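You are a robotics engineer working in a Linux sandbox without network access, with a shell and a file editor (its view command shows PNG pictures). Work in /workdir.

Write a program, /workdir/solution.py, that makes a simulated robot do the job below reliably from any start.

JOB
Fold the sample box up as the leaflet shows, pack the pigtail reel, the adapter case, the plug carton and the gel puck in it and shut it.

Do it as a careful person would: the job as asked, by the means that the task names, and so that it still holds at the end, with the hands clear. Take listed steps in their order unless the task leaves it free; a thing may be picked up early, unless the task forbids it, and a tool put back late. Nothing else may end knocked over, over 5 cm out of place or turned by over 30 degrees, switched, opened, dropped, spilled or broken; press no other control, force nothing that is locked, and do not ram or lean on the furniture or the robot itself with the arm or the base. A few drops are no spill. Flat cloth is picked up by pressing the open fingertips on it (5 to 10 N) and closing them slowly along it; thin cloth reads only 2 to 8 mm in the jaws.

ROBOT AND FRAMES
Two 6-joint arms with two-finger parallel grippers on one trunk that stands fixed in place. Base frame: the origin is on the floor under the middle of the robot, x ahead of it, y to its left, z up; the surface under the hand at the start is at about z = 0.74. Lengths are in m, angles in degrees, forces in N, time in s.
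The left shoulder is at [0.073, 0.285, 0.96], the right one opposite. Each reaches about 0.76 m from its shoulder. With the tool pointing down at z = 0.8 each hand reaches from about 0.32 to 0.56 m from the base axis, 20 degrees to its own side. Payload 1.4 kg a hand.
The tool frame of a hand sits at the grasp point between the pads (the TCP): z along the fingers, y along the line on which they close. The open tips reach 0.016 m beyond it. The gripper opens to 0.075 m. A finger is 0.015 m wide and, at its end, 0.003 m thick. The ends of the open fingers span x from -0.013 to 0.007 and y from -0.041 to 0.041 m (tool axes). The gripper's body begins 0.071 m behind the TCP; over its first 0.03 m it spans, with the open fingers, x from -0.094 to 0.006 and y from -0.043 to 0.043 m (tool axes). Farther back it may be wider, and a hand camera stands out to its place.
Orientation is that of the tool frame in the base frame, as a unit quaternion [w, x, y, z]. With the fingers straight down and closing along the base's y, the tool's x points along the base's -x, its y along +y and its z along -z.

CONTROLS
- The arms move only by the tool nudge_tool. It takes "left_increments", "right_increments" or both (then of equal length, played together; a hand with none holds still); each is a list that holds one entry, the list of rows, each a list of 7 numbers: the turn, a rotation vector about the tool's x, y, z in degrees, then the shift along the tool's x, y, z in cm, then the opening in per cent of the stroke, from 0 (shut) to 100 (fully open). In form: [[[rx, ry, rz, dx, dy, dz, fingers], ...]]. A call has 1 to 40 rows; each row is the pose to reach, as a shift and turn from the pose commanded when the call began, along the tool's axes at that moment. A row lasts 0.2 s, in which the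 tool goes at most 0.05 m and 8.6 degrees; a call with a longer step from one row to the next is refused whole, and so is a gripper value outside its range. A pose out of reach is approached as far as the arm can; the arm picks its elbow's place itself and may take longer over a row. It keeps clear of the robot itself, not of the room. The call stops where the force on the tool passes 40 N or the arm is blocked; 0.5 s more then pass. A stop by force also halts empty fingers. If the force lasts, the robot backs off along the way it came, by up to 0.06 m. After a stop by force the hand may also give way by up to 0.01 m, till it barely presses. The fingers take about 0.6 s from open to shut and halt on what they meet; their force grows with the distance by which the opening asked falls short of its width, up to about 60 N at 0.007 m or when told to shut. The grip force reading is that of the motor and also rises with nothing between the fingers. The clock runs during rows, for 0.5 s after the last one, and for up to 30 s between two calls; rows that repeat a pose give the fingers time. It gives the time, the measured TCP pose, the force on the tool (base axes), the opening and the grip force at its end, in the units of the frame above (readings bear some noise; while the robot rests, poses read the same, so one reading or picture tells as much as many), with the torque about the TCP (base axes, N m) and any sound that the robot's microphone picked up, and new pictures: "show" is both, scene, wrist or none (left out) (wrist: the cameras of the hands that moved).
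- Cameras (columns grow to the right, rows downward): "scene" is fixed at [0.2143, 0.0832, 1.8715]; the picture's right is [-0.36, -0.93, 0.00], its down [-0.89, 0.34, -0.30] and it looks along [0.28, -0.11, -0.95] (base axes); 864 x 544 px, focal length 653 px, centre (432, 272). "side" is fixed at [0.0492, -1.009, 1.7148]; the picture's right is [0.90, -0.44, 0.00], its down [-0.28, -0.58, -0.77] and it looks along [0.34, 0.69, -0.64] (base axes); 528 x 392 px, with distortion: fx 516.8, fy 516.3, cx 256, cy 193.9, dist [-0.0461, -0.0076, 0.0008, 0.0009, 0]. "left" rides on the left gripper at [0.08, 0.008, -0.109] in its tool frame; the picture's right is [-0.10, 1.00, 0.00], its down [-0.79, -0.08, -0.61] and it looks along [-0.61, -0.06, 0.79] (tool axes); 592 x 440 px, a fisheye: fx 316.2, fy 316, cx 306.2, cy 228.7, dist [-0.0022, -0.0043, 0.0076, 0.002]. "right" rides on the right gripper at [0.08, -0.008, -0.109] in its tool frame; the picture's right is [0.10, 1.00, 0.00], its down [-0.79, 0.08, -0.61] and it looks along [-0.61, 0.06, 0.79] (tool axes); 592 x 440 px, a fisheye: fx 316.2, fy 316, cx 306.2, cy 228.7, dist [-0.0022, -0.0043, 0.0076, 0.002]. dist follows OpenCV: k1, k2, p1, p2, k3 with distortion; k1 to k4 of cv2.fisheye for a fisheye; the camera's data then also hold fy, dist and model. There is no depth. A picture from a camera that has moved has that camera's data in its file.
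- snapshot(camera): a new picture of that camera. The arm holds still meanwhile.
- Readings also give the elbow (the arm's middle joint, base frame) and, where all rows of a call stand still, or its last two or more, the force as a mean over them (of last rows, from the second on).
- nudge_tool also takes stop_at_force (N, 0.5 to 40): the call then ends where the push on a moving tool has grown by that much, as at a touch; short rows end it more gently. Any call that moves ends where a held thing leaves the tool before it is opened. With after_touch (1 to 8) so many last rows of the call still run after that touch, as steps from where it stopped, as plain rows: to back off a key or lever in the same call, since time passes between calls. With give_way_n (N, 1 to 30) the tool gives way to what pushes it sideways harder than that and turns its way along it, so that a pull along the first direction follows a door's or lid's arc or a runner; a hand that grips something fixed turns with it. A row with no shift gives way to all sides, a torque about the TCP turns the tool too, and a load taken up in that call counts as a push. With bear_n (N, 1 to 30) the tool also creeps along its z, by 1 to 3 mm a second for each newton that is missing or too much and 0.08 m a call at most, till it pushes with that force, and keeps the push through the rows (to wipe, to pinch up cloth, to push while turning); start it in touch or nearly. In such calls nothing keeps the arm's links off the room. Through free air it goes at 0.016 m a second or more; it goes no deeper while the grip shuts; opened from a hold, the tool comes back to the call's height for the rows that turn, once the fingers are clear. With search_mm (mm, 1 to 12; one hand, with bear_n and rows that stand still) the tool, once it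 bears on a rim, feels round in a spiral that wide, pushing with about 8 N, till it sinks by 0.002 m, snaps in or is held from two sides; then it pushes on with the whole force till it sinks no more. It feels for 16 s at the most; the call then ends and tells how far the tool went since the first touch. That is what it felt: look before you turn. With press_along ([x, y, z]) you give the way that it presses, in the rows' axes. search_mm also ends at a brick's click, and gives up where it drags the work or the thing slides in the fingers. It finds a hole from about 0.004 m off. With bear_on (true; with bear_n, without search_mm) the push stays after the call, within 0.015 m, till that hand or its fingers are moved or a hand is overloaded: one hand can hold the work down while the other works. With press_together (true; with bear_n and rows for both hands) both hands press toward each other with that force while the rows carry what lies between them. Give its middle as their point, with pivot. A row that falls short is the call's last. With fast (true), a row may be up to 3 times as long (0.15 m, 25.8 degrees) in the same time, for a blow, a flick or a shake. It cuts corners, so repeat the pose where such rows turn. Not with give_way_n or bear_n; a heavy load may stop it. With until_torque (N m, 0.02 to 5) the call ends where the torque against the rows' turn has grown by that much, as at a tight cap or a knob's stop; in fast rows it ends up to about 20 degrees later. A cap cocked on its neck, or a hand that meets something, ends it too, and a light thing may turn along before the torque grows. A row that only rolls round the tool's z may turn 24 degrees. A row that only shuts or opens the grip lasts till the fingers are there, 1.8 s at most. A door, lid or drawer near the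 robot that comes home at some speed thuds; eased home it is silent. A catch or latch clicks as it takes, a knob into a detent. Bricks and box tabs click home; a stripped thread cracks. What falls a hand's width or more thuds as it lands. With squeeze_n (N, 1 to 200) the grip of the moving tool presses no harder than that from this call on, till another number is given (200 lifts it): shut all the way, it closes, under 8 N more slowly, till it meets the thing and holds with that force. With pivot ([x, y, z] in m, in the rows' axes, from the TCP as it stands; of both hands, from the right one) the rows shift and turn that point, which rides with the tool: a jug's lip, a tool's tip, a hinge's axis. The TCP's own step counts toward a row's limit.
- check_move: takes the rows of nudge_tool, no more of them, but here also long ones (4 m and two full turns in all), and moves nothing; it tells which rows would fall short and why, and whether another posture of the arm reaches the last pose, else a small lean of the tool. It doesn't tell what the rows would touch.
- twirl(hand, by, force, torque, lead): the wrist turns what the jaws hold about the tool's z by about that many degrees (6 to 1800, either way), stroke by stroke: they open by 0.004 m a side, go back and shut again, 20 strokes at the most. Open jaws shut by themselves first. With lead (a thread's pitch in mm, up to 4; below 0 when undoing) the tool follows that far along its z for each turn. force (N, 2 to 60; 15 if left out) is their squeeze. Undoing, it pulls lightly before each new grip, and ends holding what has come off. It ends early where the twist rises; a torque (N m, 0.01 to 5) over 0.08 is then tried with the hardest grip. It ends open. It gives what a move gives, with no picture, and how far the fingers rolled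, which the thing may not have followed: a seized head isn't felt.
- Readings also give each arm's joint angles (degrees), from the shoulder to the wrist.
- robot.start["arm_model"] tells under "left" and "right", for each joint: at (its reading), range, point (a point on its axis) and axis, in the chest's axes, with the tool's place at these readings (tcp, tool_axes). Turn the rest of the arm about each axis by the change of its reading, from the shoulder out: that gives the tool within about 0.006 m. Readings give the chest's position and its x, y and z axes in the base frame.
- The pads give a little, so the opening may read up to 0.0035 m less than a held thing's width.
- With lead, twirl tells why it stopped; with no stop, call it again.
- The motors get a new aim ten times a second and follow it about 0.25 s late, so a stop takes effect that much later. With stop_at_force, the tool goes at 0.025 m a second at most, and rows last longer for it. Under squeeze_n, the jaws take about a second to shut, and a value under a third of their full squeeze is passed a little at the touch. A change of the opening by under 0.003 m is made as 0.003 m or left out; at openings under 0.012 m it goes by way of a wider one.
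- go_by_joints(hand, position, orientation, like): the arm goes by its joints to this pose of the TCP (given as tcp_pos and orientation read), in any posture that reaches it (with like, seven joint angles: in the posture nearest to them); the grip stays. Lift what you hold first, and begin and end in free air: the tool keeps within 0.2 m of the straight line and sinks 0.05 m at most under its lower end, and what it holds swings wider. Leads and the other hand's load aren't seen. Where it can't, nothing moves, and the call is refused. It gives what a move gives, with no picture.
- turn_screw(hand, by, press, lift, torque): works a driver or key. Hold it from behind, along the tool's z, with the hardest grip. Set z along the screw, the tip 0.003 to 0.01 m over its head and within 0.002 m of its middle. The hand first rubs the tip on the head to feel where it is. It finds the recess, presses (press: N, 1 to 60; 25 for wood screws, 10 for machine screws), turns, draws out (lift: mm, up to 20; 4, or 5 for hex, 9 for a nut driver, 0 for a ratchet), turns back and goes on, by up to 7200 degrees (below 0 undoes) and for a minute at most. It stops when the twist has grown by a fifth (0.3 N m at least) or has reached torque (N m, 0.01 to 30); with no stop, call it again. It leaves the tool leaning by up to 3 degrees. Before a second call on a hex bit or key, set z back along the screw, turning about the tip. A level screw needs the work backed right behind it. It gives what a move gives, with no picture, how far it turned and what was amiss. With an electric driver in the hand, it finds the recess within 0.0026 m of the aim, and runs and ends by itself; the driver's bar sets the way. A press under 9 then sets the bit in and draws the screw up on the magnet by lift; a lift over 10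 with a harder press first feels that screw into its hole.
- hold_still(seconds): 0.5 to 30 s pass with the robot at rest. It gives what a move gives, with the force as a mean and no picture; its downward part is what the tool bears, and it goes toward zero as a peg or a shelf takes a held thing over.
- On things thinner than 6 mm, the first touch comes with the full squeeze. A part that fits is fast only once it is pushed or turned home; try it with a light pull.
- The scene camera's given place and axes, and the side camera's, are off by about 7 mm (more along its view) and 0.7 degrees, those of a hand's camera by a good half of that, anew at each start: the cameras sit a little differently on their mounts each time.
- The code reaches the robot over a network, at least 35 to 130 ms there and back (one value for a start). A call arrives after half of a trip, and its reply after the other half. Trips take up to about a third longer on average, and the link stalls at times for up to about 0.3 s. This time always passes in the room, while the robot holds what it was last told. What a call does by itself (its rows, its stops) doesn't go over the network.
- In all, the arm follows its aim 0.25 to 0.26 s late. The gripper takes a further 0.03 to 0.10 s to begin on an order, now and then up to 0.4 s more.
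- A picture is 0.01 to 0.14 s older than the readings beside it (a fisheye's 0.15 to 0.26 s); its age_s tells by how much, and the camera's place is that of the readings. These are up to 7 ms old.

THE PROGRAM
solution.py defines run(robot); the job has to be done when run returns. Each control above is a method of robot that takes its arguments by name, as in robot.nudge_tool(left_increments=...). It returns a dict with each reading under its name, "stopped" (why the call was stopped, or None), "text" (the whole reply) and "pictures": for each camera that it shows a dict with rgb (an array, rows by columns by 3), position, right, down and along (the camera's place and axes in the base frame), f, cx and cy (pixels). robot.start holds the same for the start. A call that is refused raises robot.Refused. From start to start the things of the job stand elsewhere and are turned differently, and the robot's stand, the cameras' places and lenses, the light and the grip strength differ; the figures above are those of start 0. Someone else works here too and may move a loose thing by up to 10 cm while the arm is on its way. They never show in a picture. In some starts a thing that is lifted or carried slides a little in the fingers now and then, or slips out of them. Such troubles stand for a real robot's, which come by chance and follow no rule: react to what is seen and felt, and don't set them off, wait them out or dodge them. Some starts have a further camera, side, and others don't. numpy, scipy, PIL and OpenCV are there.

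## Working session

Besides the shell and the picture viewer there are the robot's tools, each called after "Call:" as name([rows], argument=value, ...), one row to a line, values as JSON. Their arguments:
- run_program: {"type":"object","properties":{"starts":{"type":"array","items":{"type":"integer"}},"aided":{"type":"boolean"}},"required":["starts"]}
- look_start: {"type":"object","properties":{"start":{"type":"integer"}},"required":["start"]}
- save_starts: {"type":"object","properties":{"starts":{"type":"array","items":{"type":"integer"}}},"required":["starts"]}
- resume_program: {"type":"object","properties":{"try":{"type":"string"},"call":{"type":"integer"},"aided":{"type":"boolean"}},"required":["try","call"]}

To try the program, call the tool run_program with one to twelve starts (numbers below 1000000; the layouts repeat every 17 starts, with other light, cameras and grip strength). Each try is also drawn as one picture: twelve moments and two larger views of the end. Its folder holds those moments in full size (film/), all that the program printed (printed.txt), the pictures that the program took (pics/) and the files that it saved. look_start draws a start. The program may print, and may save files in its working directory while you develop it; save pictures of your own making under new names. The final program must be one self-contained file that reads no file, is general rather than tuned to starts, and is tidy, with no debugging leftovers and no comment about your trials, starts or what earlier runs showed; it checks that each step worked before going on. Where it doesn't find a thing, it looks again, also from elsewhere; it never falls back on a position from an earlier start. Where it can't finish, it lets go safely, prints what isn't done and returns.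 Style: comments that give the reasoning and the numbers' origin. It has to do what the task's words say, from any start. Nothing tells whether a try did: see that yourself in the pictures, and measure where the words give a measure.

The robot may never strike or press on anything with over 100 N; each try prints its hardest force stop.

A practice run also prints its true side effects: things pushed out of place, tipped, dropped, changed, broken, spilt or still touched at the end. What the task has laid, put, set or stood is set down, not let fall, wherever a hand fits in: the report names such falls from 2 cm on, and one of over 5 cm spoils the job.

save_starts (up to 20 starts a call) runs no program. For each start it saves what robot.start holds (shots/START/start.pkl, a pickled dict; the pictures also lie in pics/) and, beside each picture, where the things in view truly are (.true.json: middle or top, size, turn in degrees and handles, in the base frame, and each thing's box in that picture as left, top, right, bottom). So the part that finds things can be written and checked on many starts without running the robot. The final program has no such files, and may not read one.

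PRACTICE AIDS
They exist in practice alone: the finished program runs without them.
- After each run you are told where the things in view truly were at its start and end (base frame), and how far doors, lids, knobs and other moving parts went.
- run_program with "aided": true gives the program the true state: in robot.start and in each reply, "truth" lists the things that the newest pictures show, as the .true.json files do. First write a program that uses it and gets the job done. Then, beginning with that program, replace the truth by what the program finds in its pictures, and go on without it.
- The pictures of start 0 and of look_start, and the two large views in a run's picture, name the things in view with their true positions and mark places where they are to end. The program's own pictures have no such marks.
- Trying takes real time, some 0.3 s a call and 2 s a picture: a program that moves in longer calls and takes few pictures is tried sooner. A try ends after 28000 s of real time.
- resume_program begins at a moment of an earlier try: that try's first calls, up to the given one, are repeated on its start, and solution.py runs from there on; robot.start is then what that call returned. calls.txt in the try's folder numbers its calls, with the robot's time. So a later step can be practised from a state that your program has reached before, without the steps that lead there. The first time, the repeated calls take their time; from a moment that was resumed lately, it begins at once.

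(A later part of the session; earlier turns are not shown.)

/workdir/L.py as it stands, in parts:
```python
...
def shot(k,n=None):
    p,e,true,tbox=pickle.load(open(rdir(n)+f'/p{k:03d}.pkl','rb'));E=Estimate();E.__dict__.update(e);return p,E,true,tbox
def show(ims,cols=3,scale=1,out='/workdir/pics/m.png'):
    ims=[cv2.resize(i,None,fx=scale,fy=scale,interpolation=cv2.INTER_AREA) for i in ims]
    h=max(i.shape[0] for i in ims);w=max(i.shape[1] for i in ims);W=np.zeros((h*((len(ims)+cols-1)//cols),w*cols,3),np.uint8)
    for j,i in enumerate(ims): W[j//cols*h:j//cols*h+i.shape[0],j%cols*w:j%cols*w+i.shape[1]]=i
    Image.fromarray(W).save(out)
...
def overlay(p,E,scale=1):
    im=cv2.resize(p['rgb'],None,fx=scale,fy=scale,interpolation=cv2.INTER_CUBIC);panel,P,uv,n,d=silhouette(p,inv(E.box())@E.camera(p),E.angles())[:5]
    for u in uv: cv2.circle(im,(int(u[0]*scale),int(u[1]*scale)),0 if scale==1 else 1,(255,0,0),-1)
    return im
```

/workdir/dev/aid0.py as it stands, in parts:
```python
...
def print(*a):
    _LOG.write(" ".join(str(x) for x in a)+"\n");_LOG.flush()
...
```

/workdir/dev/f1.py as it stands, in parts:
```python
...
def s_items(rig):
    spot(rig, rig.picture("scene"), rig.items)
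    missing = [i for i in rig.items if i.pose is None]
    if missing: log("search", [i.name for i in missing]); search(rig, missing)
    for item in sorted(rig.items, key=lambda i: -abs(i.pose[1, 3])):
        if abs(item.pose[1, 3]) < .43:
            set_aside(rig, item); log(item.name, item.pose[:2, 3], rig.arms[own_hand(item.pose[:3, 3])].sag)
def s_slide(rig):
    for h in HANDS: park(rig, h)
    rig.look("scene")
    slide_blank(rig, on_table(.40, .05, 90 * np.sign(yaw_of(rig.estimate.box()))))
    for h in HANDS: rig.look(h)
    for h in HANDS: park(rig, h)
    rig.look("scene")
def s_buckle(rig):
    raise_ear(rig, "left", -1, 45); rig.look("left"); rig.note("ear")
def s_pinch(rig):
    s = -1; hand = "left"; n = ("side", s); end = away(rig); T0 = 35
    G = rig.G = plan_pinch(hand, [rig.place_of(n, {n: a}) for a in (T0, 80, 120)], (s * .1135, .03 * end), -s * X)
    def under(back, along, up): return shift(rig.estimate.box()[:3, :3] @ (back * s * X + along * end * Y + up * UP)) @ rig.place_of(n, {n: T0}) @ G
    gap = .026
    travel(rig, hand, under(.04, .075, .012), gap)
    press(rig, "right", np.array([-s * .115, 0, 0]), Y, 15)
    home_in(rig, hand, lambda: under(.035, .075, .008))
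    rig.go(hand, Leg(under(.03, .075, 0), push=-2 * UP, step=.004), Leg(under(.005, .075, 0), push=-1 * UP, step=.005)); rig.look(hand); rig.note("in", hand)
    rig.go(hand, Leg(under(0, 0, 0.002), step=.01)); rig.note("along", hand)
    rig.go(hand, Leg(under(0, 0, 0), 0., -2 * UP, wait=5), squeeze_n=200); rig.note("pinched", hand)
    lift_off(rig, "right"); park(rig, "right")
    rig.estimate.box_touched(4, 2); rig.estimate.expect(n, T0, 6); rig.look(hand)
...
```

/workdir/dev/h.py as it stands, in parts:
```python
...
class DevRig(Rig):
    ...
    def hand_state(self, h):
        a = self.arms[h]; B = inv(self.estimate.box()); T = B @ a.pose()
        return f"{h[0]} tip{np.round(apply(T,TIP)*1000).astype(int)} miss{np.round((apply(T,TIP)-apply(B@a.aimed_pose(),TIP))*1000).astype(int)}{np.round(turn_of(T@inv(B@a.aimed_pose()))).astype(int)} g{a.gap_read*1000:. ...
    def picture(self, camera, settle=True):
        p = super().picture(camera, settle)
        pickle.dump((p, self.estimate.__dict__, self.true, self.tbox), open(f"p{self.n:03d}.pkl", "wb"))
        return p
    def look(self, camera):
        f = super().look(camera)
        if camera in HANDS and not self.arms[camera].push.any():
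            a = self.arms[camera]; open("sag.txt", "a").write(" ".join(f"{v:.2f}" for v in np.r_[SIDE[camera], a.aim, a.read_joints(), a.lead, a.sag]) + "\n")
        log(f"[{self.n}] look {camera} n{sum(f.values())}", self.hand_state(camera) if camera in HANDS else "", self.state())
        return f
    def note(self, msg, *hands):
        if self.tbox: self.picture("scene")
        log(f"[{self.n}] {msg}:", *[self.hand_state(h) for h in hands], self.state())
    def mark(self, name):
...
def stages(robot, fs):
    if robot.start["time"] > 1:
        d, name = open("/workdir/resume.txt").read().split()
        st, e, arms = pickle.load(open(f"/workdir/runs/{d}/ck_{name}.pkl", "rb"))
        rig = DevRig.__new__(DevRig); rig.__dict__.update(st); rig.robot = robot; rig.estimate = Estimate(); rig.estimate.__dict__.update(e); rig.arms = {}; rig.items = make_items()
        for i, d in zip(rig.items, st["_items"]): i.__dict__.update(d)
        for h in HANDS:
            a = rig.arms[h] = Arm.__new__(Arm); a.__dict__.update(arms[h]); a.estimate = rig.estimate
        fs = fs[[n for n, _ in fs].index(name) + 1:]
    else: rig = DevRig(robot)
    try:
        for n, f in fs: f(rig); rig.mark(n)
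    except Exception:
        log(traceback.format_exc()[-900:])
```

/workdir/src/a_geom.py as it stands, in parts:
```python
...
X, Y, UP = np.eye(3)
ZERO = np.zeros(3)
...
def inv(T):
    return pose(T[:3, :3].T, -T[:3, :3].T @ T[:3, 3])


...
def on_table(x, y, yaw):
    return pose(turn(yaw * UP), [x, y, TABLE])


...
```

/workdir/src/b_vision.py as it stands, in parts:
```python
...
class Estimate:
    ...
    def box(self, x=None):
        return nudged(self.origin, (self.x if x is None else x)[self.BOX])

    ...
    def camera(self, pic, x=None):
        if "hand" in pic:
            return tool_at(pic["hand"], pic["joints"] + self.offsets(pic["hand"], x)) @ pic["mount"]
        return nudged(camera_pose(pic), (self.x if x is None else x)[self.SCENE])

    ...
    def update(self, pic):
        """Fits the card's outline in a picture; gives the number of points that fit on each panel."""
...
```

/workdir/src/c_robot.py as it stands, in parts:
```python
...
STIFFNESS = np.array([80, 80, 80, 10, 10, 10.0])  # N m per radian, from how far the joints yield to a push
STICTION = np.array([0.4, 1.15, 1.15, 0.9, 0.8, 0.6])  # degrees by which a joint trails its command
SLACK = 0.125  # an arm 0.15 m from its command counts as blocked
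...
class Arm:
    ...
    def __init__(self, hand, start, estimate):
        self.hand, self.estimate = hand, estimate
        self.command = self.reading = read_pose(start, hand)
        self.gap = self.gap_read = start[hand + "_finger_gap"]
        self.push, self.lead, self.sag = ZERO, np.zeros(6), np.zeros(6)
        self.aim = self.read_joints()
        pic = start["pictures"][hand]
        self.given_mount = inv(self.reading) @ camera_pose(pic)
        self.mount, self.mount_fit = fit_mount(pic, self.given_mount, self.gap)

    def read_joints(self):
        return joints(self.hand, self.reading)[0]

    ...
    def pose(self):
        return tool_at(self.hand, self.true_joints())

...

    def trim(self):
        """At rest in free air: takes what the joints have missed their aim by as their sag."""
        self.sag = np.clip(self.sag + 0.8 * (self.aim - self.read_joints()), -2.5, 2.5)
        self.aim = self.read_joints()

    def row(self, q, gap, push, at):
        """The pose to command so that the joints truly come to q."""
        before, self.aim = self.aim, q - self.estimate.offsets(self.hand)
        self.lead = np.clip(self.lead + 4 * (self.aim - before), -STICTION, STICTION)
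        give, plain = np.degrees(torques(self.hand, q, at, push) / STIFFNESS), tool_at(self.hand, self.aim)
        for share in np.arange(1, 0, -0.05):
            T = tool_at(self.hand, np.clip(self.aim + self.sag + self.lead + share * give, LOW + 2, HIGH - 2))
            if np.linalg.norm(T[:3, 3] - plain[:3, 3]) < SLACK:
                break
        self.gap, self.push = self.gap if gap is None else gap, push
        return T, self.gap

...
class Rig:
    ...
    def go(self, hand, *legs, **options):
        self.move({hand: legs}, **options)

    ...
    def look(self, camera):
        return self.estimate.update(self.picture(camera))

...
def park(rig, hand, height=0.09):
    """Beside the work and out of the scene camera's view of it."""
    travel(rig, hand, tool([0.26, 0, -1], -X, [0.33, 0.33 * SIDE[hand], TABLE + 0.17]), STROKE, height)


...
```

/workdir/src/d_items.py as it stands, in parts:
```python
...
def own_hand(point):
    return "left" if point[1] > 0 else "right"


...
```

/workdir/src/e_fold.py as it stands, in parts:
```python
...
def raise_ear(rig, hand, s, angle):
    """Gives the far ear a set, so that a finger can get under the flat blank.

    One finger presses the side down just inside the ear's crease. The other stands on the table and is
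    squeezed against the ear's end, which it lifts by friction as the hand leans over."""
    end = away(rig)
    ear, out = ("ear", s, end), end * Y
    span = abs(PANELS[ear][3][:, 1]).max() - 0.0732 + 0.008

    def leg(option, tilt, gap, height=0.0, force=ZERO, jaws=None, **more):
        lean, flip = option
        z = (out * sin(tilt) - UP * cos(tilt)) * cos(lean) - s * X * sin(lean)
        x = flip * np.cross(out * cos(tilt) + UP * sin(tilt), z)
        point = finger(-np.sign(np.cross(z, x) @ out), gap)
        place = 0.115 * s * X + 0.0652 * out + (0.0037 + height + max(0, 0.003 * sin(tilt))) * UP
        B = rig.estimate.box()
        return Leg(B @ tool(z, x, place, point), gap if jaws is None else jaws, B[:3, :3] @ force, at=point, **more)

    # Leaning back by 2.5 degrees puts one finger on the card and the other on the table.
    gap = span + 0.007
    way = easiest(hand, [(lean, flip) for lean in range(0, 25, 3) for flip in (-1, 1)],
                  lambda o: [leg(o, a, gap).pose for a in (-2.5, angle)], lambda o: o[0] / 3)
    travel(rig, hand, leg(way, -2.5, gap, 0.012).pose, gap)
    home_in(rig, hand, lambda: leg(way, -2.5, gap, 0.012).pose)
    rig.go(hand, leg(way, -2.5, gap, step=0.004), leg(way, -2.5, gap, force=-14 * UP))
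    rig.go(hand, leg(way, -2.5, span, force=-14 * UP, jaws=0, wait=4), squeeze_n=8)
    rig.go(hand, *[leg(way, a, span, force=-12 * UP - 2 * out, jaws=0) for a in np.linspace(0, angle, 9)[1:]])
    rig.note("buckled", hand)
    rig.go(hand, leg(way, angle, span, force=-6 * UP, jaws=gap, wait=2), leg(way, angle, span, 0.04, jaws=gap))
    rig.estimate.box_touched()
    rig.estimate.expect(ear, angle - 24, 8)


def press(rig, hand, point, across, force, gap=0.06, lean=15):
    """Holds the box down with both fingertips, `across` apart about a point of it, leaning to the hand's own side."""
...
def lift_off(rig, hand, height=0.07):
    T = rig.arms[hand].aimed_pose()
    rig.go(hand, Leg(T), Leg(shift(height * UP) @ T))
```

```bash
cd /workdir; python3 - <<'E'
exec(open('/workdir/L.py').read())
D=np.loadtxt('runs/020_start8/sag.txt');np.set_printoptions(precision=1)
for d in D:
    aim,read,lead,sag=d[1:].reshape(4,6)
    print(int(d[0]),read.round().astype(int),'cmd-read',aim+lead+sag-read,'lead',lead,'err',aim-read)
show([overlay(*shot(k)[:2]) for k in (75,83)],2)
E
```

```text
1 [ -6  -4 120  49  88  -6] cmd-read [-0.3 -0.9  0.9 -1.  -0.7 -0.7] lead [-0.4 -1.1  1.1 -0.9 -0.8 -0.6] err [ 0.1  0.2 -0.3 -0.1  0.1 -0.1]
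-1 [ -6  -3 120  49  88  -6] cmd-read [ 0.2 -1.2  0.8 -0.6 -0.6  0.7] lead [ 0.4 -1.1  1.1 -0.9 -0.8  0.6] err [-0.2 -0.1 -0.4  0.3  0.2  0.1]
1 [17 35 98 42 79 -2] cmd-read [-0.3 -1.4 -1.1  0.8 -0.1 -0.3] lead [-0.4 -1.1 -1.1  0.9 -0.8 -0.6] err [ 0.1  0.5  0.2 -0.5  0.6  0.2]
-1 [32 39 88 42 82 -5] cmd-read [ 0.3 -1.6 -0.6  0.3  0.2  0.5] lead [ 0.4 -1.1 -1.1  0.9  0.8  0.6] err [ 0.2  0.6 -0.7  0.1 -0.6 -0.3]
1 [ 24  61  60  62  89 -63] cmd-read [ 0.3  1.8 -0.4 -0.1  0.7 -0.5] lead [ 0.4  1.1  1.1 -0.9  0.8 -0.6] err [-0.   1.4 -1.3  0.3 -0.2 -0.1]
1 [ 24  62  57  64  89 -63] cmd-read [ 0.3  2.1 -2.4  1.2 -0.  -0.7] lead [ 0.4  1.1 -1.1  0.9  0.1 -0.6] err [ 0.   0.6  0.  -0.4 -0.  -0.2]
1 [ 24  63  56  64  89 -64] cmd-read [ 0.3  1.3 -0.9 -0.  -0.6 -0.7] lead [ 0.4  1.1 -1.1  0.  -0.4 -0.6] err [-0.  -0.7  1.5 -0.4 -0.1 -0.1]
1 [ 34  31 123 -13 113 -63] cmd-read [-0.  -0.8 -0.8  1.2  0.3 -0.1] lead [ 0.2 -1.1 -0.8  0.9  0.8 -0.6] err [-0.1  0.1  0.   0.2 -0.3  0.5]
-1 [ 33  36 104  29  78 -60] cmd-read [ 0.3  1.   0.9 -1.2 -0.6 -0.3] lead [ 0.4  1.1  1.1 -0.9 -0.8 -0.6] err [ 0.2  1.  -1.5  0.4  0.2  0.1]
-1 [ 34  36 104  28  78 -59] cmd-read [ 0.4  1.3  0.6 -0.9  0.4  0.7] lead [ 0.4  1.1  1.  -0.9  0.1  0.6] err [ 0.2  0.5 -0.5  0.4  0.1 -0.2]
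1 [-4 57 85 27 35 11] cmd-read [-0.3  1.2  0.4 -0.8 -1.2  0.1] lead [-0.4  1.1  0.9 -0.9 -0.8  0.6] err [ 0.2 -0.3 -0.5  0.  -0.3 -0.4]
1 [-3 58 83 26 35 10] cmd-read [ 0.1  1.1 -0.3 -0.7 -1.3 -0.9] lead [ 0.4  1.1 -1.1 -0.9 -0.8 -0.6] err [-0.4 -0.1  1.3  0.1 -0.1  0.1]
1 [-3 59 84 26 35 10] cmd-read [-0.1  0.8  1.8 -0.1 -1.2 -0.6] lead [ 0.   1.1  1.1 -0.1 -0.8 -0.6] err [ 0.1 -0.3  0.  -0.1  0.1  0.3]
1 [  3  44 115   4  41  19] cmd-read [-0.4  1.3  0.2 -1.1 -0.2 -0.7] lead [-0.4  1.1  1.1 -0.9 -0.8 -0.6] err [ 0.2  0.4 -1.5 -0.3  1.   0.1]
1 [ 13  35 113  16  69  24] cmd-read [-0.2 -1.6  0.7 -0.9 -1.1 -0.6] lead [-0.4 -1.   1.1 -0.9 -0.8 -0.6] err [ 0.4 -0.4 -1.1 -0.1  0.1  0.1]
1 [ 21  35 107  26  85  30] cmd-read [-0.  -1.5  0.9 -0.9 -0.9 -0.1] lead [-0.4 -1.1  1.1 -0.9 -0.8 -0.6] err [ 0.5 -0.1 -0.8 -0.1  0.3  0.6]
1 [29 41 96 39 99 36] cmd-read [-0.2 -1.3  0.4 -0.4 -0.9 -0.4] lead [-0.4 -1.1  1.1 -0.9 -0.8 -0.6] err [ 0.3  0.1 -1.3  0.4  0.3  0.3]
```

View /workdir/pics/m.png

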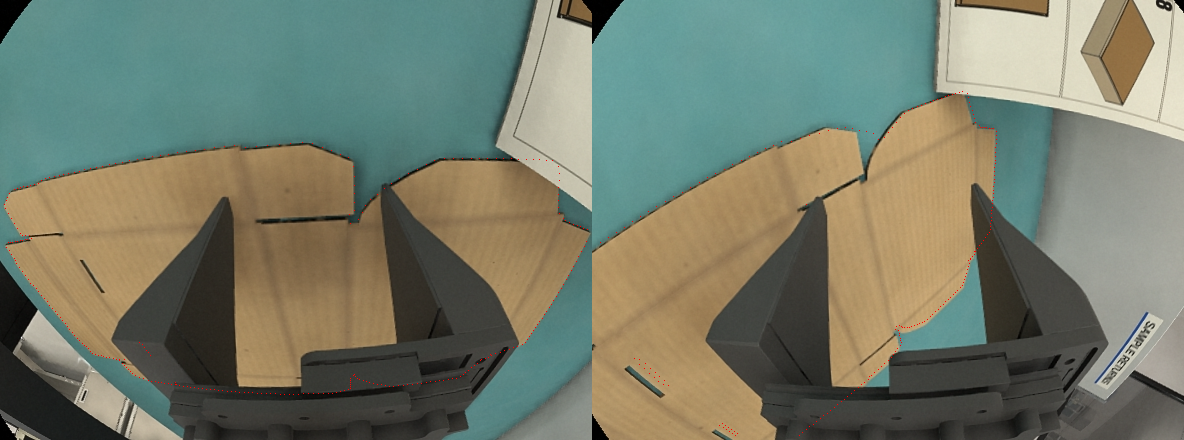

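```bash
cd /workdir; python3 - <<'E'
s=open('src/c_robot.py').read()
s=s.replace("STICTION = np.array([0.4, 1.15, 1.15, 0.9, 0.8, 0.6])  # degrees by which a joint trails its command",
"LAG = np.array([[-0.35, -1.35, -1.0, -0.9, -0.8, -0.6], [0.35, 1.0, 0.7, 0.8, 0.6, 0.6]])  # by friction, each way")
s=s.replace("self.push, self.lead, self.sag = ZERO, np.zeros(6), np.zeros(6)","self.push, self.lead, self.lag = ZERO, np.zeros(6), LAG")
s=s.replace("self.aim + self.sag + self.lead","self.aim + self.lead")
s=s.replace("np.clip(self.lead + 4 * (self.aim - before), -STICTION, STICTION)","np.clip(self.lead + 8 * (self.aim - before), *self.lag)")
a=s.index("    def trim(self)");b=s.index("    def row(self, q")
s=s[:a]+'''    def trim(self):
        """At rest in free air: learns from its miss how far each joint trails its command that way."""
        miss = self.aim - self.read_joints()
        self.lag = np.clip(self.lag + 0.7 * miss * (self.lead == self.lag), LAG - 0.8, LAG + 0.8)
        self.aim, self.lead = self.read_joints(), self.lead + miss

'''+s[b:]
open('src/c_robot.py','w').write(s)
s=open('src/e_fold.py').read()
s=s.replace("- 0.0732 + 0.008","- 0.0732 + 0.007").replace("0.115 * s * X + 0.0652 * out","0.118 * s * X + 0.0662 * out")
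s=s.replace("force=-14 * UP))\n","force=-14 * UP))\n    rig.look(hand)\n").replace("squeeze_n=8)\n","squeeze_n=8)\n    rig.look(hand)\n")
open('src/e_fold.py','w').write(s)
s=open('dev/h.py').read()
s=s.replace("a.lead, a.sag]","a.lead, a.lead * 0]")
s=s.replace("a.__dict__.update(arms[h]);","a.lag = LAG; a.__dict__.update(arms[h]);")
open('dev/h.py','w').write(s)
s=open('dev/f1.py').read()
s=s.replace(", rig.arms[own_hand(item.pose[:3, 3])].sag","").replace("on_table(.40, .05,","on_table(.39, -.06,")
s=s.replace('raise_ear(rig, "left", -1, 45); rig.look("left"); rig.note("ear")','raise_ear(rig, "right", 1, 45); rig.look("right"); rig.note("ear")\n    assert rig.true["ear", 1, 1] > 8')
s=s.replace('s = -1; hand = "left"','s = 1; hand = "right"').replace('press(rig, "right"','press(rig, "left"').replace('lift_off(rig, "right"); park(rig, "right")','lift_off(rig, "left"); park(rig, "left"); assert rig.true[n] > 15')
open('dev/f1.py','w').write(s)
E
./mk f1; echo "020_start8 items" > resume.txt
```

```text
(no output)
```

Call:
resume_program(try="020_start8", call=52, aided=true)

```text
start 8: the program ran to its end; ended at 127 s after 32 calls; force stops 0; side effects: none; picture: runs/021_start8/film.png
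truly, at the start (base frame, m): sample box middle [0.405, -0.031, 0.741], turned -89.0 degrees; pigtail reel middle [0.48, 0.312, 0.75], turned 4.0 degrees; sample box inside top [0.406, -0.031, 0.743], turned -89.0 degrees; adapter case middle [0.579, -0.227, 0.75], turned -121.0 degrees; plug carton middle [0.269, 0.209, 0.749], turned -17.0 degrees; gel puck middle [0.45, -0.275, 0.749], turned 174.0 degrees; sample box left front ear middle [0.302, 0.082, 0.741], turned to -0.0 degrees (shut 90.0, open 0.0); sample box left side middle [0.403, 0.083, 0.741], turned to 0.0 degrees (shut 90.0, open 0.0); sample box front wall middle [0.305, -0.032, 0.741], turned to -0.0 degrees (shut 90.0, open 0.0); sample box wall top middle [0.279, -0.032, 0.741], turned to -0.0 degrees (shut 90.0, open 0.0); sample box inner wall middle [0.254, -0.032, 0.741], turned to 0.0 degrees (shut 90.0, open 0.0); sample box left back ear middle [0.502, 0.084, 0.741], turned to 0.0 degrees (shut 90.0, open 0.0); sample box back wall middle [0.504, -0.03, 0.741], turned to -0.0 degrees (shut 90.0, open 0.0); sample box right front ear middle [0.304, -0.146, 0.741], turned to -0.0 degrees (shut 90.0, open 0.0); sample box left lid wing middle [0.6, 0.076, 0.741], turned to 0.0 degrees (shut 90.0, open 0.0); sample box right side middle [0.406, -0.145, 0.741], turned to 0.0 degrees (shut 90.0, open 0.0)
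truly, at the end (base frame, m): sample box middle [0.385, -0.055, 0.742], turned -93.0 degrees; pigtail reel middle [0.355, 0.446, 0.75], turned 17.0 degrees; sample box inside top [0.386, -0.055, 0.743], turned -93.0 degrees; adapter case middle [0.453, -0.444, 0.75], turned 179.0 degrees; plug carton middle [0.461, 0.48, 0.749], turned 0.0 degrees; gel puck middle [0.366, -0.446, 0.749], turned 83.0 degrees; sample box right back ear middle [0.476, -0.174, 0.742], turned to 0.4 degrees (shut 90.0, open 0.0); sample box right side middle [0.378, -0.169, 0.741], turned to -0.0 degrees (shut 90.0, open 0.0); sample box right lid wing middle [0.574, -0.17, 0.742], turned to 0.0 degrees (shut 90.0, open 0.0); sample box back wall middle [0.484, -0.061, 0.742], turned to -0.0 degrees (shut 90.0, open 0.0); sample box lid middle [0.578, -0.066, 0.742], turned to -0.0 degrees (shut 90.0, open 0.0); sample box right front ear middle [0.276, -0.162, 0.742], turned to 0.0 degrees (shut 90.0, open 0.0); sample box front wall middle [0.286, -0.049, 0.742], turned to 0.0 degrees (shut 90.0, open 0.0); sample box lid flap middle [0.667, -0.072, 0.741], turned to 0.0 degrees (shut 90.0, open 0.0); sample box left back ear middle [0.49, 0.053, 0.742], turned to 0.1 degrees (shut 90.0, open 0.0); sample box wall top middle [0.26, -0.047, 0.742], turned to 0.0 degrees (shut 90.0, open 0.0)
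truly, parts that move: sample box left front ear turns from 90 (shut) to 0 (open) degrees: -0 at the start, -0 to -0 on the way, 0 at the end; sample box left side turns from 90 (shut) to 0 (open) degrees: 0 at the start, 0 to 0 on the way, 0 at the end; sample box front wall turns from 90 (shut) to 0 (open) degrees: -0 at the start, -0 to -0 on the way, 0 at the end; sample box wall top turns from 90 (shut) to 0 (open) degrees: -0 at the start, -0 to -0 on the way, 0 at the end; sample box inner wall turns from 90 (shut) to 0 (open) degrees: 0 at the start, 0 to 0 on the way, -0 at the end; sample box left back ear turns from 90 (shut) to 0 (open) degrees: 0 at the start, 0 to 0.1 on the way, 0.1 at the end; sample box back wall turns from 90 (shut) to 0 (open) degrees: -0 at the start, -0 to -0 on the way, -0 at the end; sample box right front ear turns from 90 (shut) to 0 (open) degrees: -0 at the start, -0 to -0 on the way, 0 at the end
```

```bash
cd /workdir; ./lg
```

```text
[55] look scene n291  box 0.405 -0.031 0 y-89 t0 e[-1  1  0]-0 
[60] look left n226 l tip[-106   -4   48] miss[-4  1 -1][1 1 0] g0.0 F[-1 -1 -1] box 0.394 -0.052 1 y-92 t0 e[-2 -2 -1]-0 
[62] look right n224 r tip[123   4  59] miss[1 0 0][0 0 1] g0.0 F[ 0  0 -1] box 0.394 -0.052 1 y-92 t0 e[-4 -1 -1]-1 
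[65] look scene n290  box 0.394 -0.052 1 y-92 t0 e[-4 -2 -1]-1 
=== mark slide call 66 t=108
[69] look right n88 r tip[118 103  18] miss[-2  0  1][0 0 0] g65.9 F[1 1 0] box 0.394 -0.052 1 y-92 t0 e[-5 -3 -1]-1 
[72] look right n89 r tip[118 100  15] miss[-1  0  1][0 0 0] g65.9 F[1 0 1] box 0.394 -0.052 1 y-92 t0 e[-6 -3 -1]-1 
[75] look right n81 r tip[119 101  -1] miss[ 2  1 -5][ 0 -1  0] g65.7 F[ 1 -1 16] box 0.394 -0.052 1 y-92 t0 e[-6 -3 -1]-1 
[78] look right n79 r tip[119  99   0] miss[ 1  4 -1][1 0 0] g56.1 F[ 1  2 11] box 0.395 -0.052 1 y-92 t0 e[-7 -3 -1]-1 
[80] buckled: r tip[121  65   8] miss[  2 -21 -18][-5  0  1] g25.6 F[ 1 -4 18] box 0.385 -0.054 1 y-93 t0 e[ 3 -1 -1]0 
[83] look right n83 r tip[114  94  71] miss[3 2 5][1 0 0] g66.1 F[ 0  0 -1] box 0.385 -0.055 1 y-93 t0 e[ 2 -2 -1]-1 E++=0/17
[84] ear: box 0.385 -0.055 1 y-93 t0 e[ 2 -2 -1]-1 E++=0/17
Traceback (most recent call last):
  File "solution.py", line 1070, in stages
    for n, f in fs: f(rig); rig.mark(n)
                    ~^^^^^
  File "solution.py", line 1093, in s_buckle
    assert rig.true["ear", 1, 1] > 8
           ^^^^^^^^^^^^^^^^^^^^^^^^^
AssertionError
```

```bash
cd /workdir; python3 - <<'E'
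exec(open('/workdir/L.py').read())
ims=[]
for k in (75,78):
    p,E,_,_=shot(k);E.update(p);ims.append(overlay(p,E,2)[250:620,350:950])
    T=inv(E.box())@E.camera(p)@inv(p['mount']);print(T[:3,:3].round(2),p['joints'].round())
show(ims,2)
E
```

```text
[[-1.   -0.    0.01]
 [-0.    1.   -0.03]
 [-0.01 -0.03 -1.  ]] [ 12.  50.  86.  44.  91. 101.]
[[-1.    0.    0.01]
 [ 0.    1.   -0.03]
 [-0.01 -0.03 -1.  ]] [ 12.  49.  87.  43.  91. 101.]
```

View /workdir/pics/m.png

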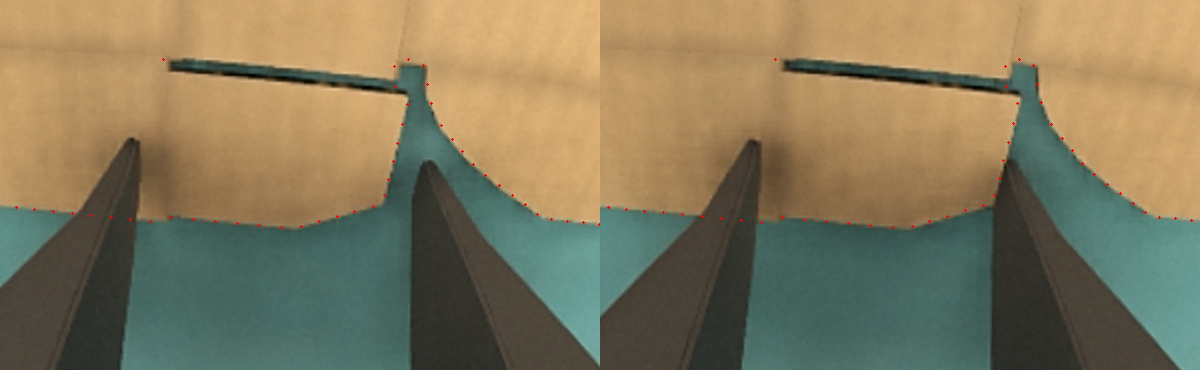

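```bash
cd /workdir; python3 - <<'E'
s=open('src/e_fold.py').read()
a=s.index("    rig.go(hand, leg(way, -2.5, gap, step=0.004)");b=s.index('    rig.note("buckled"')
s=s[:a]+'''    rig.go(hand, leg(way, -2.5, gap, step=0.004), leg(way, -2.5, gap, force=-16 * UP))
    rig.go(hand, leg(way, -2.5, span, force=-16 * UP, jaws=0, wait=5), squeeze_n=14)
    rig.note("squeezed", hand)
    for tilts in ((-1, 0.5, 2, 4), (6, 9, 12), (16, 20, 25), (30, 35, 40, 45)):
        rig.go(hand, *[leg(way, a, span, force=-16 * UP, jaws=0) for a in tilts])
        rig.note(f"tilt {tilts[-1]}", hand)
'''+s[b:]
s=s.replace('    rig.note("buckled", hand)\n','')
open('src/e_fold.py','w').write(s)
s=open('dev/h.py').read()
s=s.replace("g{a.gap_read*1000:.1f} F","g{a.gap_read*1000:.1f}/{self.reply[h+'_finger_force']:.0f} F")
s=s.replace('''        if self.tbox: self.picture("scene")
''','''        if self.tbox: self.picture(hands[0] if hands else "scene", False)
''')
open('dev/h.py','w').write(s)
E
./mk f1; echo "021_start8 slide" > resume.txt; cat runs/021_start8/calls.txt | sed -n '1p;14,16p;65,67p'
```

```text
1 2.2 s nudge_tool
14 13.6 s hold_still
15 13.6 s snapshot
16 14.4 s nudge_tool
65 107.1 s snapshot
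66 108.2 s hold_still
67 112.8 s nudge_tool
```

Call:
resume_program(try="021_start8", call=66, aided=true)

```text
start 8: the program ran to its end; ended at 131 s after 24 calls; force stops 0; side effects: none; picture: runs/022_start8/film.png
truly, at the start (base frame, m): sample box middle [0.405, -0.031, 0.741], turned -89.0 degrees; pigtail reel middle [0.48, 0.312, 0.75], turned 4.0 degrees; sample box inside top [0.406, -0.031, 0.743], turned -89.0 degrees; adapter case middle [0.579, -0.227, 0.75], turned -121.0 degrees; plug carton middle [0.269, 0.209, 0.749], turned -17.0 degrees; gel puck middle [0.45, -0.275, 0.749], turned 174.0 degrees; sample box left front ear middle [0.302, 0.082, 0.741], turned to -0.0 degrees (shut 90.0, open 0.0); sample box left side middle [0.403, 0.083, 0.741], turned to 0.0 degrees (shut 90.0, open 0.0); sample box front wall middle [0.305, -0.032, 0.741], turned to -0.0 degrees (shut 90.0, open 0.0); sample box wall top middle [0.279, -0.032, 0.741], turned to -0.0 degrees (shut 90.0, open 0.0); sample box inner wall middle [0.254, -0.032, 0.741], turned to 0.0 degrees (shut 90.0, open 0.0); sample box left back ear middle [0.502, 0.084, 0.741], turned to 0.0 degrees (shut 90.0, open 0.0); sample box back wall middle [0.504, -0.03, 0.741], turned to -0.0 degrees (shut 90.0, open 0.0); sample box right front ear middle [0.304, -0.146, 0.741], turned to -0.0 degrees (shut 90.0, open 0.0); sample box left lid wing middle [0.6, 0.076, 0.741], turned to 0.0 degrees (shut 90.0, open 0.0); sample box right side middle [0.406, -0.145, 0.741], turned to 0.0 degrees (shut 90.0, open 0.0)
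truly, at the end (base frame, m): sample box middle [0.391, -0.058, 0.742], turned -92.0 degrees; pigtail reel middle [0.355, 0.446, 0.75], turned 17.0 degrees; sample box inside top [0.392, -0.058, 0.743], turned -92.0 degrees; adapter case middle [0.453, -0.444, 0.75], turned 179.0 degrees; plug carton middle [0.461, 0.48, 0.749], turned 0.0 degrees; gel puck middle [0.366, -0.446, 0.749], turned 83.0 degrees; sample box right back ear middle [0.485, -0.175, 0.742], turned to 0.5 degrees (shut 90.0, open 0.0); sample box right side middle [0.387, -0.172, 0.742], turned to 0.0 degrees (shut 90.0, open 0.0); sample box right lid wing middle [0.583, -0.169, 0.742], turned to 0.0 degrees (shut 90.0, open 0.0); sample box back wall middle [0.49, -0.061, 0.742], turned to -0.0 degrees (shut 90.0, open 0.0); sample box lid middle [0.584, -0.065, 0.741], turned to 0.0 degrees (shut 90.0, open 0.0); sample box right front ear middle [0.285, -0.168, 0.742], turned to 0.0 degrees (shut 90.0, open 0.0); sample box front wall middle [0.292, -0.054, 0.741], turned to -0.0 degrees (shut 90.0, open 0.0); sample box lid flap middle [0.673, -0.068, 0.741], turned to 0.0 degrees (shut 90.0, open 0.0); sample box left back ear middle [0.493, 0.053, 0.742], turned to 0.1 degrees (shut 90.0, open 0.0); sample box wall top middle [0.266, -0.053, 0.741], turned to 0.0 degrees (shut 90.0, open 0.0)
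truly, parts that move: sample box left front ear turns from 90 (shut) to 0 (open) degrees: -0 at the start, -0 to -0 on the way, 0 at the end; sample box left side turns from 90 (shut) to 0 (open) degrees: 0 at the start, 0 to 0 on the way, 0 at the end; sample box front wall turns from 90 (shut) to 0 (open) degrees: -0 at the start, -0 to -0 on the way, -0 at the end; sample box wall top turns from 90 (shut) to 0 (open) degrees: -0 at the start, -0 to -0 on the way, 0 at the end; sample box inner wall turns from 90 (shut) to 0 (open) degrees: 0 at the start, 0 to 0 on the way, -0 at the end; sample box left back ear turns from 90 (shut) to 0 (open) degrees: 0 at the start, 0 to 0.1 on the way, 0.1 at the end; sample box back wall turns from 90 (shut) to 0 (open) degrees: -0 at the start, -0 to -0 on the way, -0 at the end; sample box right front ear turns from 90 (shut) to 0 (open) degrees: -0 at the start, -0 to -0 on the way, 0 at the end
```

```bash
cd /workdir; ./lg
```

```text
[69] look right n87 r tip[118 102  17] miss[-2  0  0][0 0 0] g65.9/0 F[0 0 1] box 0.394 -0.052 1 y-92 t0 e[-5 -3 -1]-1 
[72] look right n90 r tip[118  99  16] miss[0 0 2][0 0 0] g65.9/0 F[0 0 1] box 0.394 -0.052 1 y-92 t0 e[-6 -3 -1]-1 
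[75] look right n92 r tip[118  98  15] miss[ 0 -1  0][0 0 0] g65.9/0 F[0 0 1] box 0.394 -0.052 1 y-92 t0 e[-6 -4 -1]-1 
[78] squeezed: r tip[119  98  -1] miss[ 1  3 -3][1 0 0] g56.7/10 F[ 0  1 13] box 0.395 -0.053 1 y-92 t0 e[-7 -3 -1]-1 
[80] tilt 4: r tip[118  97   2] miss[ 1  2 -4][0 0 0] g56.5/8 F[ 0  3 12] box 0.395 -0.053 1 y-92 t0 e[-7 -3 -1]-1 E++=7/-0
[82] tilt 12: r tip[120  90   4] miss[ 2 -5 -6][-1  0  0] g36.7/0 F[-2  0 12] box 0.395 -0.053 1 y-92 t0 e[-7 -3 -1]-1 
[84] tilt 25: r tip[121  78   4] miss[  3 -15 -13][-3 -1  0] g16.8/0 F[-1  2  9] box 0.395 -0.055 1 y-92 t0 e[-7 -1 -1]-1 
[86] tilt 45: r tip[122  65  -1] miss[  4 -22 -28][-6 -2  1] g0.0/41 F[ 0  1 12] box 0.393 -0.058 1 y-92 t0 e[-5  2 -1]-1 
[89] look right n89 r tip[114  95  70] miss[1 7 5][ 1 -1  0] g65.9/0 F[1 0 0] box 0.391 -0.058 1 y-92 t0 e[-4  0 -1]-0 E++=0/18
[90] ear: box 0.391 -0.058 1 y-92 t0 e[-4  0 -1]-0 E++=0/18
Traceback (most recent call last):
  File "solution.py", line 1070, in stages
    for n, f in fs: f(rig); rig.mark(n)
                    ~^^^^^
  File "solution.py", line 1093, in s_buckle
    assert rig.true["ear", 1, 1] > 8
           ^^^^^^^^^^^^^^^^^^^^^^^^^
AssertionError
```

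```bash
cd /workdir; diff <(tail -40 runs/015_start8/solution.py) /dev/null | cut -c3-250 | tail -32; cut -c1-230 runs/015_start8/log.txt
```

```text
def look(b,h,settle=.5,msg="look",pt=TIP):
    if settle: b.took(b.r.hold_still(seconds=settle))
    pic=b.took(b.r.snapshot(camera=h))["pictures"][h]
    cam=b.read(h)@mount(b,h)
    B=true_box(b);C,A,n,tot,med=track(pic,inv(B)@cam,angles(b))
    pic.pop("tone",0);b.log[-1]["C"]=C;b.log[-1]["ang"]=dict(A)
    Bh=cam@inv(C);T=inv(Bh)@b.read(h)
    print(f"[{b.n}] {msg} {h} {n}/{tot} {med:.2f} tip={np.round(xf(T,pt)*1000,1)} z={np.round(T[:3,2],2)} F={np.round(Bh[:3,:3].T@b.last[h+'_contact_force'],1)}",tr(b))
    return Bh
def run(robot):
    b=Bot2(robot); B=true_box(b); Rb=B[:3,:3]
    Lz,Lx=[-.5,0,-1],[0,-1,0]
    n=np.array([.89,.45,0]);t=np.array([.45,-.89,0]);c=np.array([-.1296,-.1218,0]);up=np.array([0,0,1.])
    gap=.045;Bh=B;pt=[.001,gap/2,.016]
    def P(p,f=(0,0,0),tilt=8,**k):
        z=n*np.sin(np.radians(tilt))-up*np.cos(np.radians(tilt))
        return Way(Bh@ftip(z,t,p,1,gap),gap/.075*100,Rb@np.array(f,float),**k)
    L=lambda m:look(b,"left",msg=m,pt=pt)
    b.go(right=Way(B@tip_at(Lz,Lx,[.02,-.04,.04]),0),left=P(c-.012*n+.04*up))
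    b.go(right=[Way(B@tip_at(Lz,Lx,[.02,-.04,.003]),v=.01),Way(B@tip_at(Lz,Lx,[.02,-.04,.003]),push=(0,0,-16))],left=P(c-.012*n+.015*up))
    Bh=L("above")
    b.go(left=[P(c-.012*n,-2*up,v=.005)]);Bh=L("touch2")
    b.go(left=[P(c-.012*n,-5*up,v=.005)]);Bh=L("touch5")
    b.go(left=[P(c,1*n-3*up,v=.003)]);Bh=L("slide")
    b.go(left=[P(c,4*n-3*up,v=.003)]);Bh=L("in4")
    b.go(left=[P(c,7*n-2*up,v=.003)]);Bh=L("in7")
    for a in (8,16,24,32,40,48,56):
        F=frames({"lfe":a})["lfe"]
        b.go(left=P(xf(F,c),F[:3,:3]@(7*n+1.5*up),v=.004));L(f"up {a}")
    b.go(left=P(xf(F,c)-.03*n-.01*up));L("released")
    b.took(robot.hold_still(seconds=10));L(f"  wait")
    b.save()
[4] above left 154/290 0.09 tip=[-144.8 -130.1   12. ] z=[ 0.11  0.06 -0.99] F=[0.6 0.2 0.5] box [0.405, -0.031, 0.741] -89.0 t0
[7] touch2 left 148/265 0.08 tip=[-146.4 -134.     0.9] z=[ 0.11  0.05 -0.99] F=[-1.7  1.1  7.8] box [0.405, -0.031, 0.741] -89.0 t0
[10] touch5 left 148/263 0.07 tip=[-146.3 -133.9    0.9] z=[ 0.11  0.05 -0.99] F=[-0.4 -0.8 13. ] box [0.404, -0.031, 0.741] -89.0 t0
[13] slide left 151/252 0.08 tip=[-146.1 -133.8    0.9] z=[ 0.06  0.01 -1.  ] F=[-4.2 -2.1  9.2] box [0.404, -0.031, 0.741] -89.0 t0
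[16] in4 left 151/253 0.07 tip=[-145.9 -133.7    0.9] z=[ 0.06  0.01 -1.  ] F=[-5.8 -2.3  6.9] box [0.404, -0.031, 0.741] -89.0 t0
[19] in7 left 138/271 0.06 tip=[-129.2 -120.7    1.1] z=[ 0.13  0.06 -0.99] F=[-6.  -2.  -0.1] box [0.405, -0.031, 0.741] -89.0 t0
[22] up 8 left 143/274 0.08 tip=[-129.  -120.6    6.5] z=[ 0.13  0.06 -0.99] F=[-6.7 -3.4 -1.1] box [0.405, -0.031, 0.741] -89.0 t0 lfe=4.7 ls=1.5
[25] up 16 left 155/283 0.10 tip=[-128.3 -119.6   14.7] z=[ 0.13  0.06 -0.99] F=[-6.  -3.9 -0.3] box [0.405, -0.031, 0.741] -89.0 t0 lfe=11.8 ls=3.9
[28] up 24 left 160/288 0.09 tip=[-127.8 -118.7   19.4] z=[ 0.13  0.06 -0.99] F=[-5.9 -4.  -0.5] box [0.405, -0.031, 0.741] -89.0 t0 lfe=16.2 ls=5.0
[31] up 32 left 176/301 0.09 tip=[-126.9 -117.    24.9] z=[ 0.13  0.06 -0.99] F=[-5.7 -4.3 -0.1] box [0.405, -0.031, 0.741] -89.0 t0 lfe=22.0 ls=6.0
[34] up 40 left 184/307 0.11 tip=[-126.3 -115.1   29.3] z=[ 0.13  0.06 -0.99] F=[-5.5 -3.8  0. ] box [0.405, -0.031, 0.741] -89.0 t0 lfe=26.9 ls=6.2
[37] up 48 left 179/303 0.11 tip=[-125.1 -110.8   36.7] z=[ 0.14  0.05 -0.99] F=[-5.2 -3.4  0.8] box [0.405, -0.031, 0.741] -89.0 t0 lfe=36.0 ls=6.9
[40] up 56 left 189/318 0.11 tip=[-124.6 -106.8   41.3] z=[ 0.14  0.05 -0.99] F=[-5.2 -4.1  2.6] box [0.405, -0.031, 0.741] -89.0 t0 lfe=43.0 ls=7.0
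[43] released left 154/291 0.09 tip=[-153.  -125.3   28.9] z=[ 0.14  0.05 -0.99] F=[0.7 1.3 0.3] box [0.405, -0.031, 0.741] -89.0 t0 lfe=18.2 ls=1.0
[46]   wait left 156/290 0.09 tip=[-153.6 -125.3   28.9] z=[ 0.14  0.05 -0.99] F=[ 0.4  0.7 -0.5] box [0.405, -0.031, 0.741] -89.0 t0 lfe=18.2 ls=1.0
```

```bash
cd /workdir; ls; ls runs | tail -30; wc -l src/*.py dev/h.py dev/f1.py; cat mk; cat lg; cat resume.txt 2>/dev/null
```

```text
L.py
__pycache__
dev
geo.py
ld.py
lg
log.txt
mk
mont.py
pics
resume.txt
runs
shots
solution.py
src
start0
t1.py
t10.py
t11.py
t12.py
t13.py
t14.py
t15.py
t16.py
t17.py
t2.py
t3.pkl
t3.py
t4.py
t5.py
t6.py
t7.py
t8.py
t9.py
002_start8
003_start8
004_start8
005_start8
006_start8
007_start8
008_start8
009_start8
010_start8
011_start8
012_start8
013_start8
014_start8
015_start8
016_start8
017_start8
018_start8
019_start8
020_start8
021_start8
022_start8
  147 src/a_geom.py
  437 src/b_vision.py
  206 src/c_robot.py
  148 src/d_items.py
   73 src/e_fold.py
   61 dev/h.py
   43 dev/f1.py
 1115 total
#!/bin/bash
cd /workdir; cat src/[a-e]_*.py dev/h.py dev/$1.py > solution.py; python3 -m py_compile solution.py
#!/bin/bash
cat $(ls -d /workdir/runs/*|tail -1)/log.txt
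021_start8 slide
```

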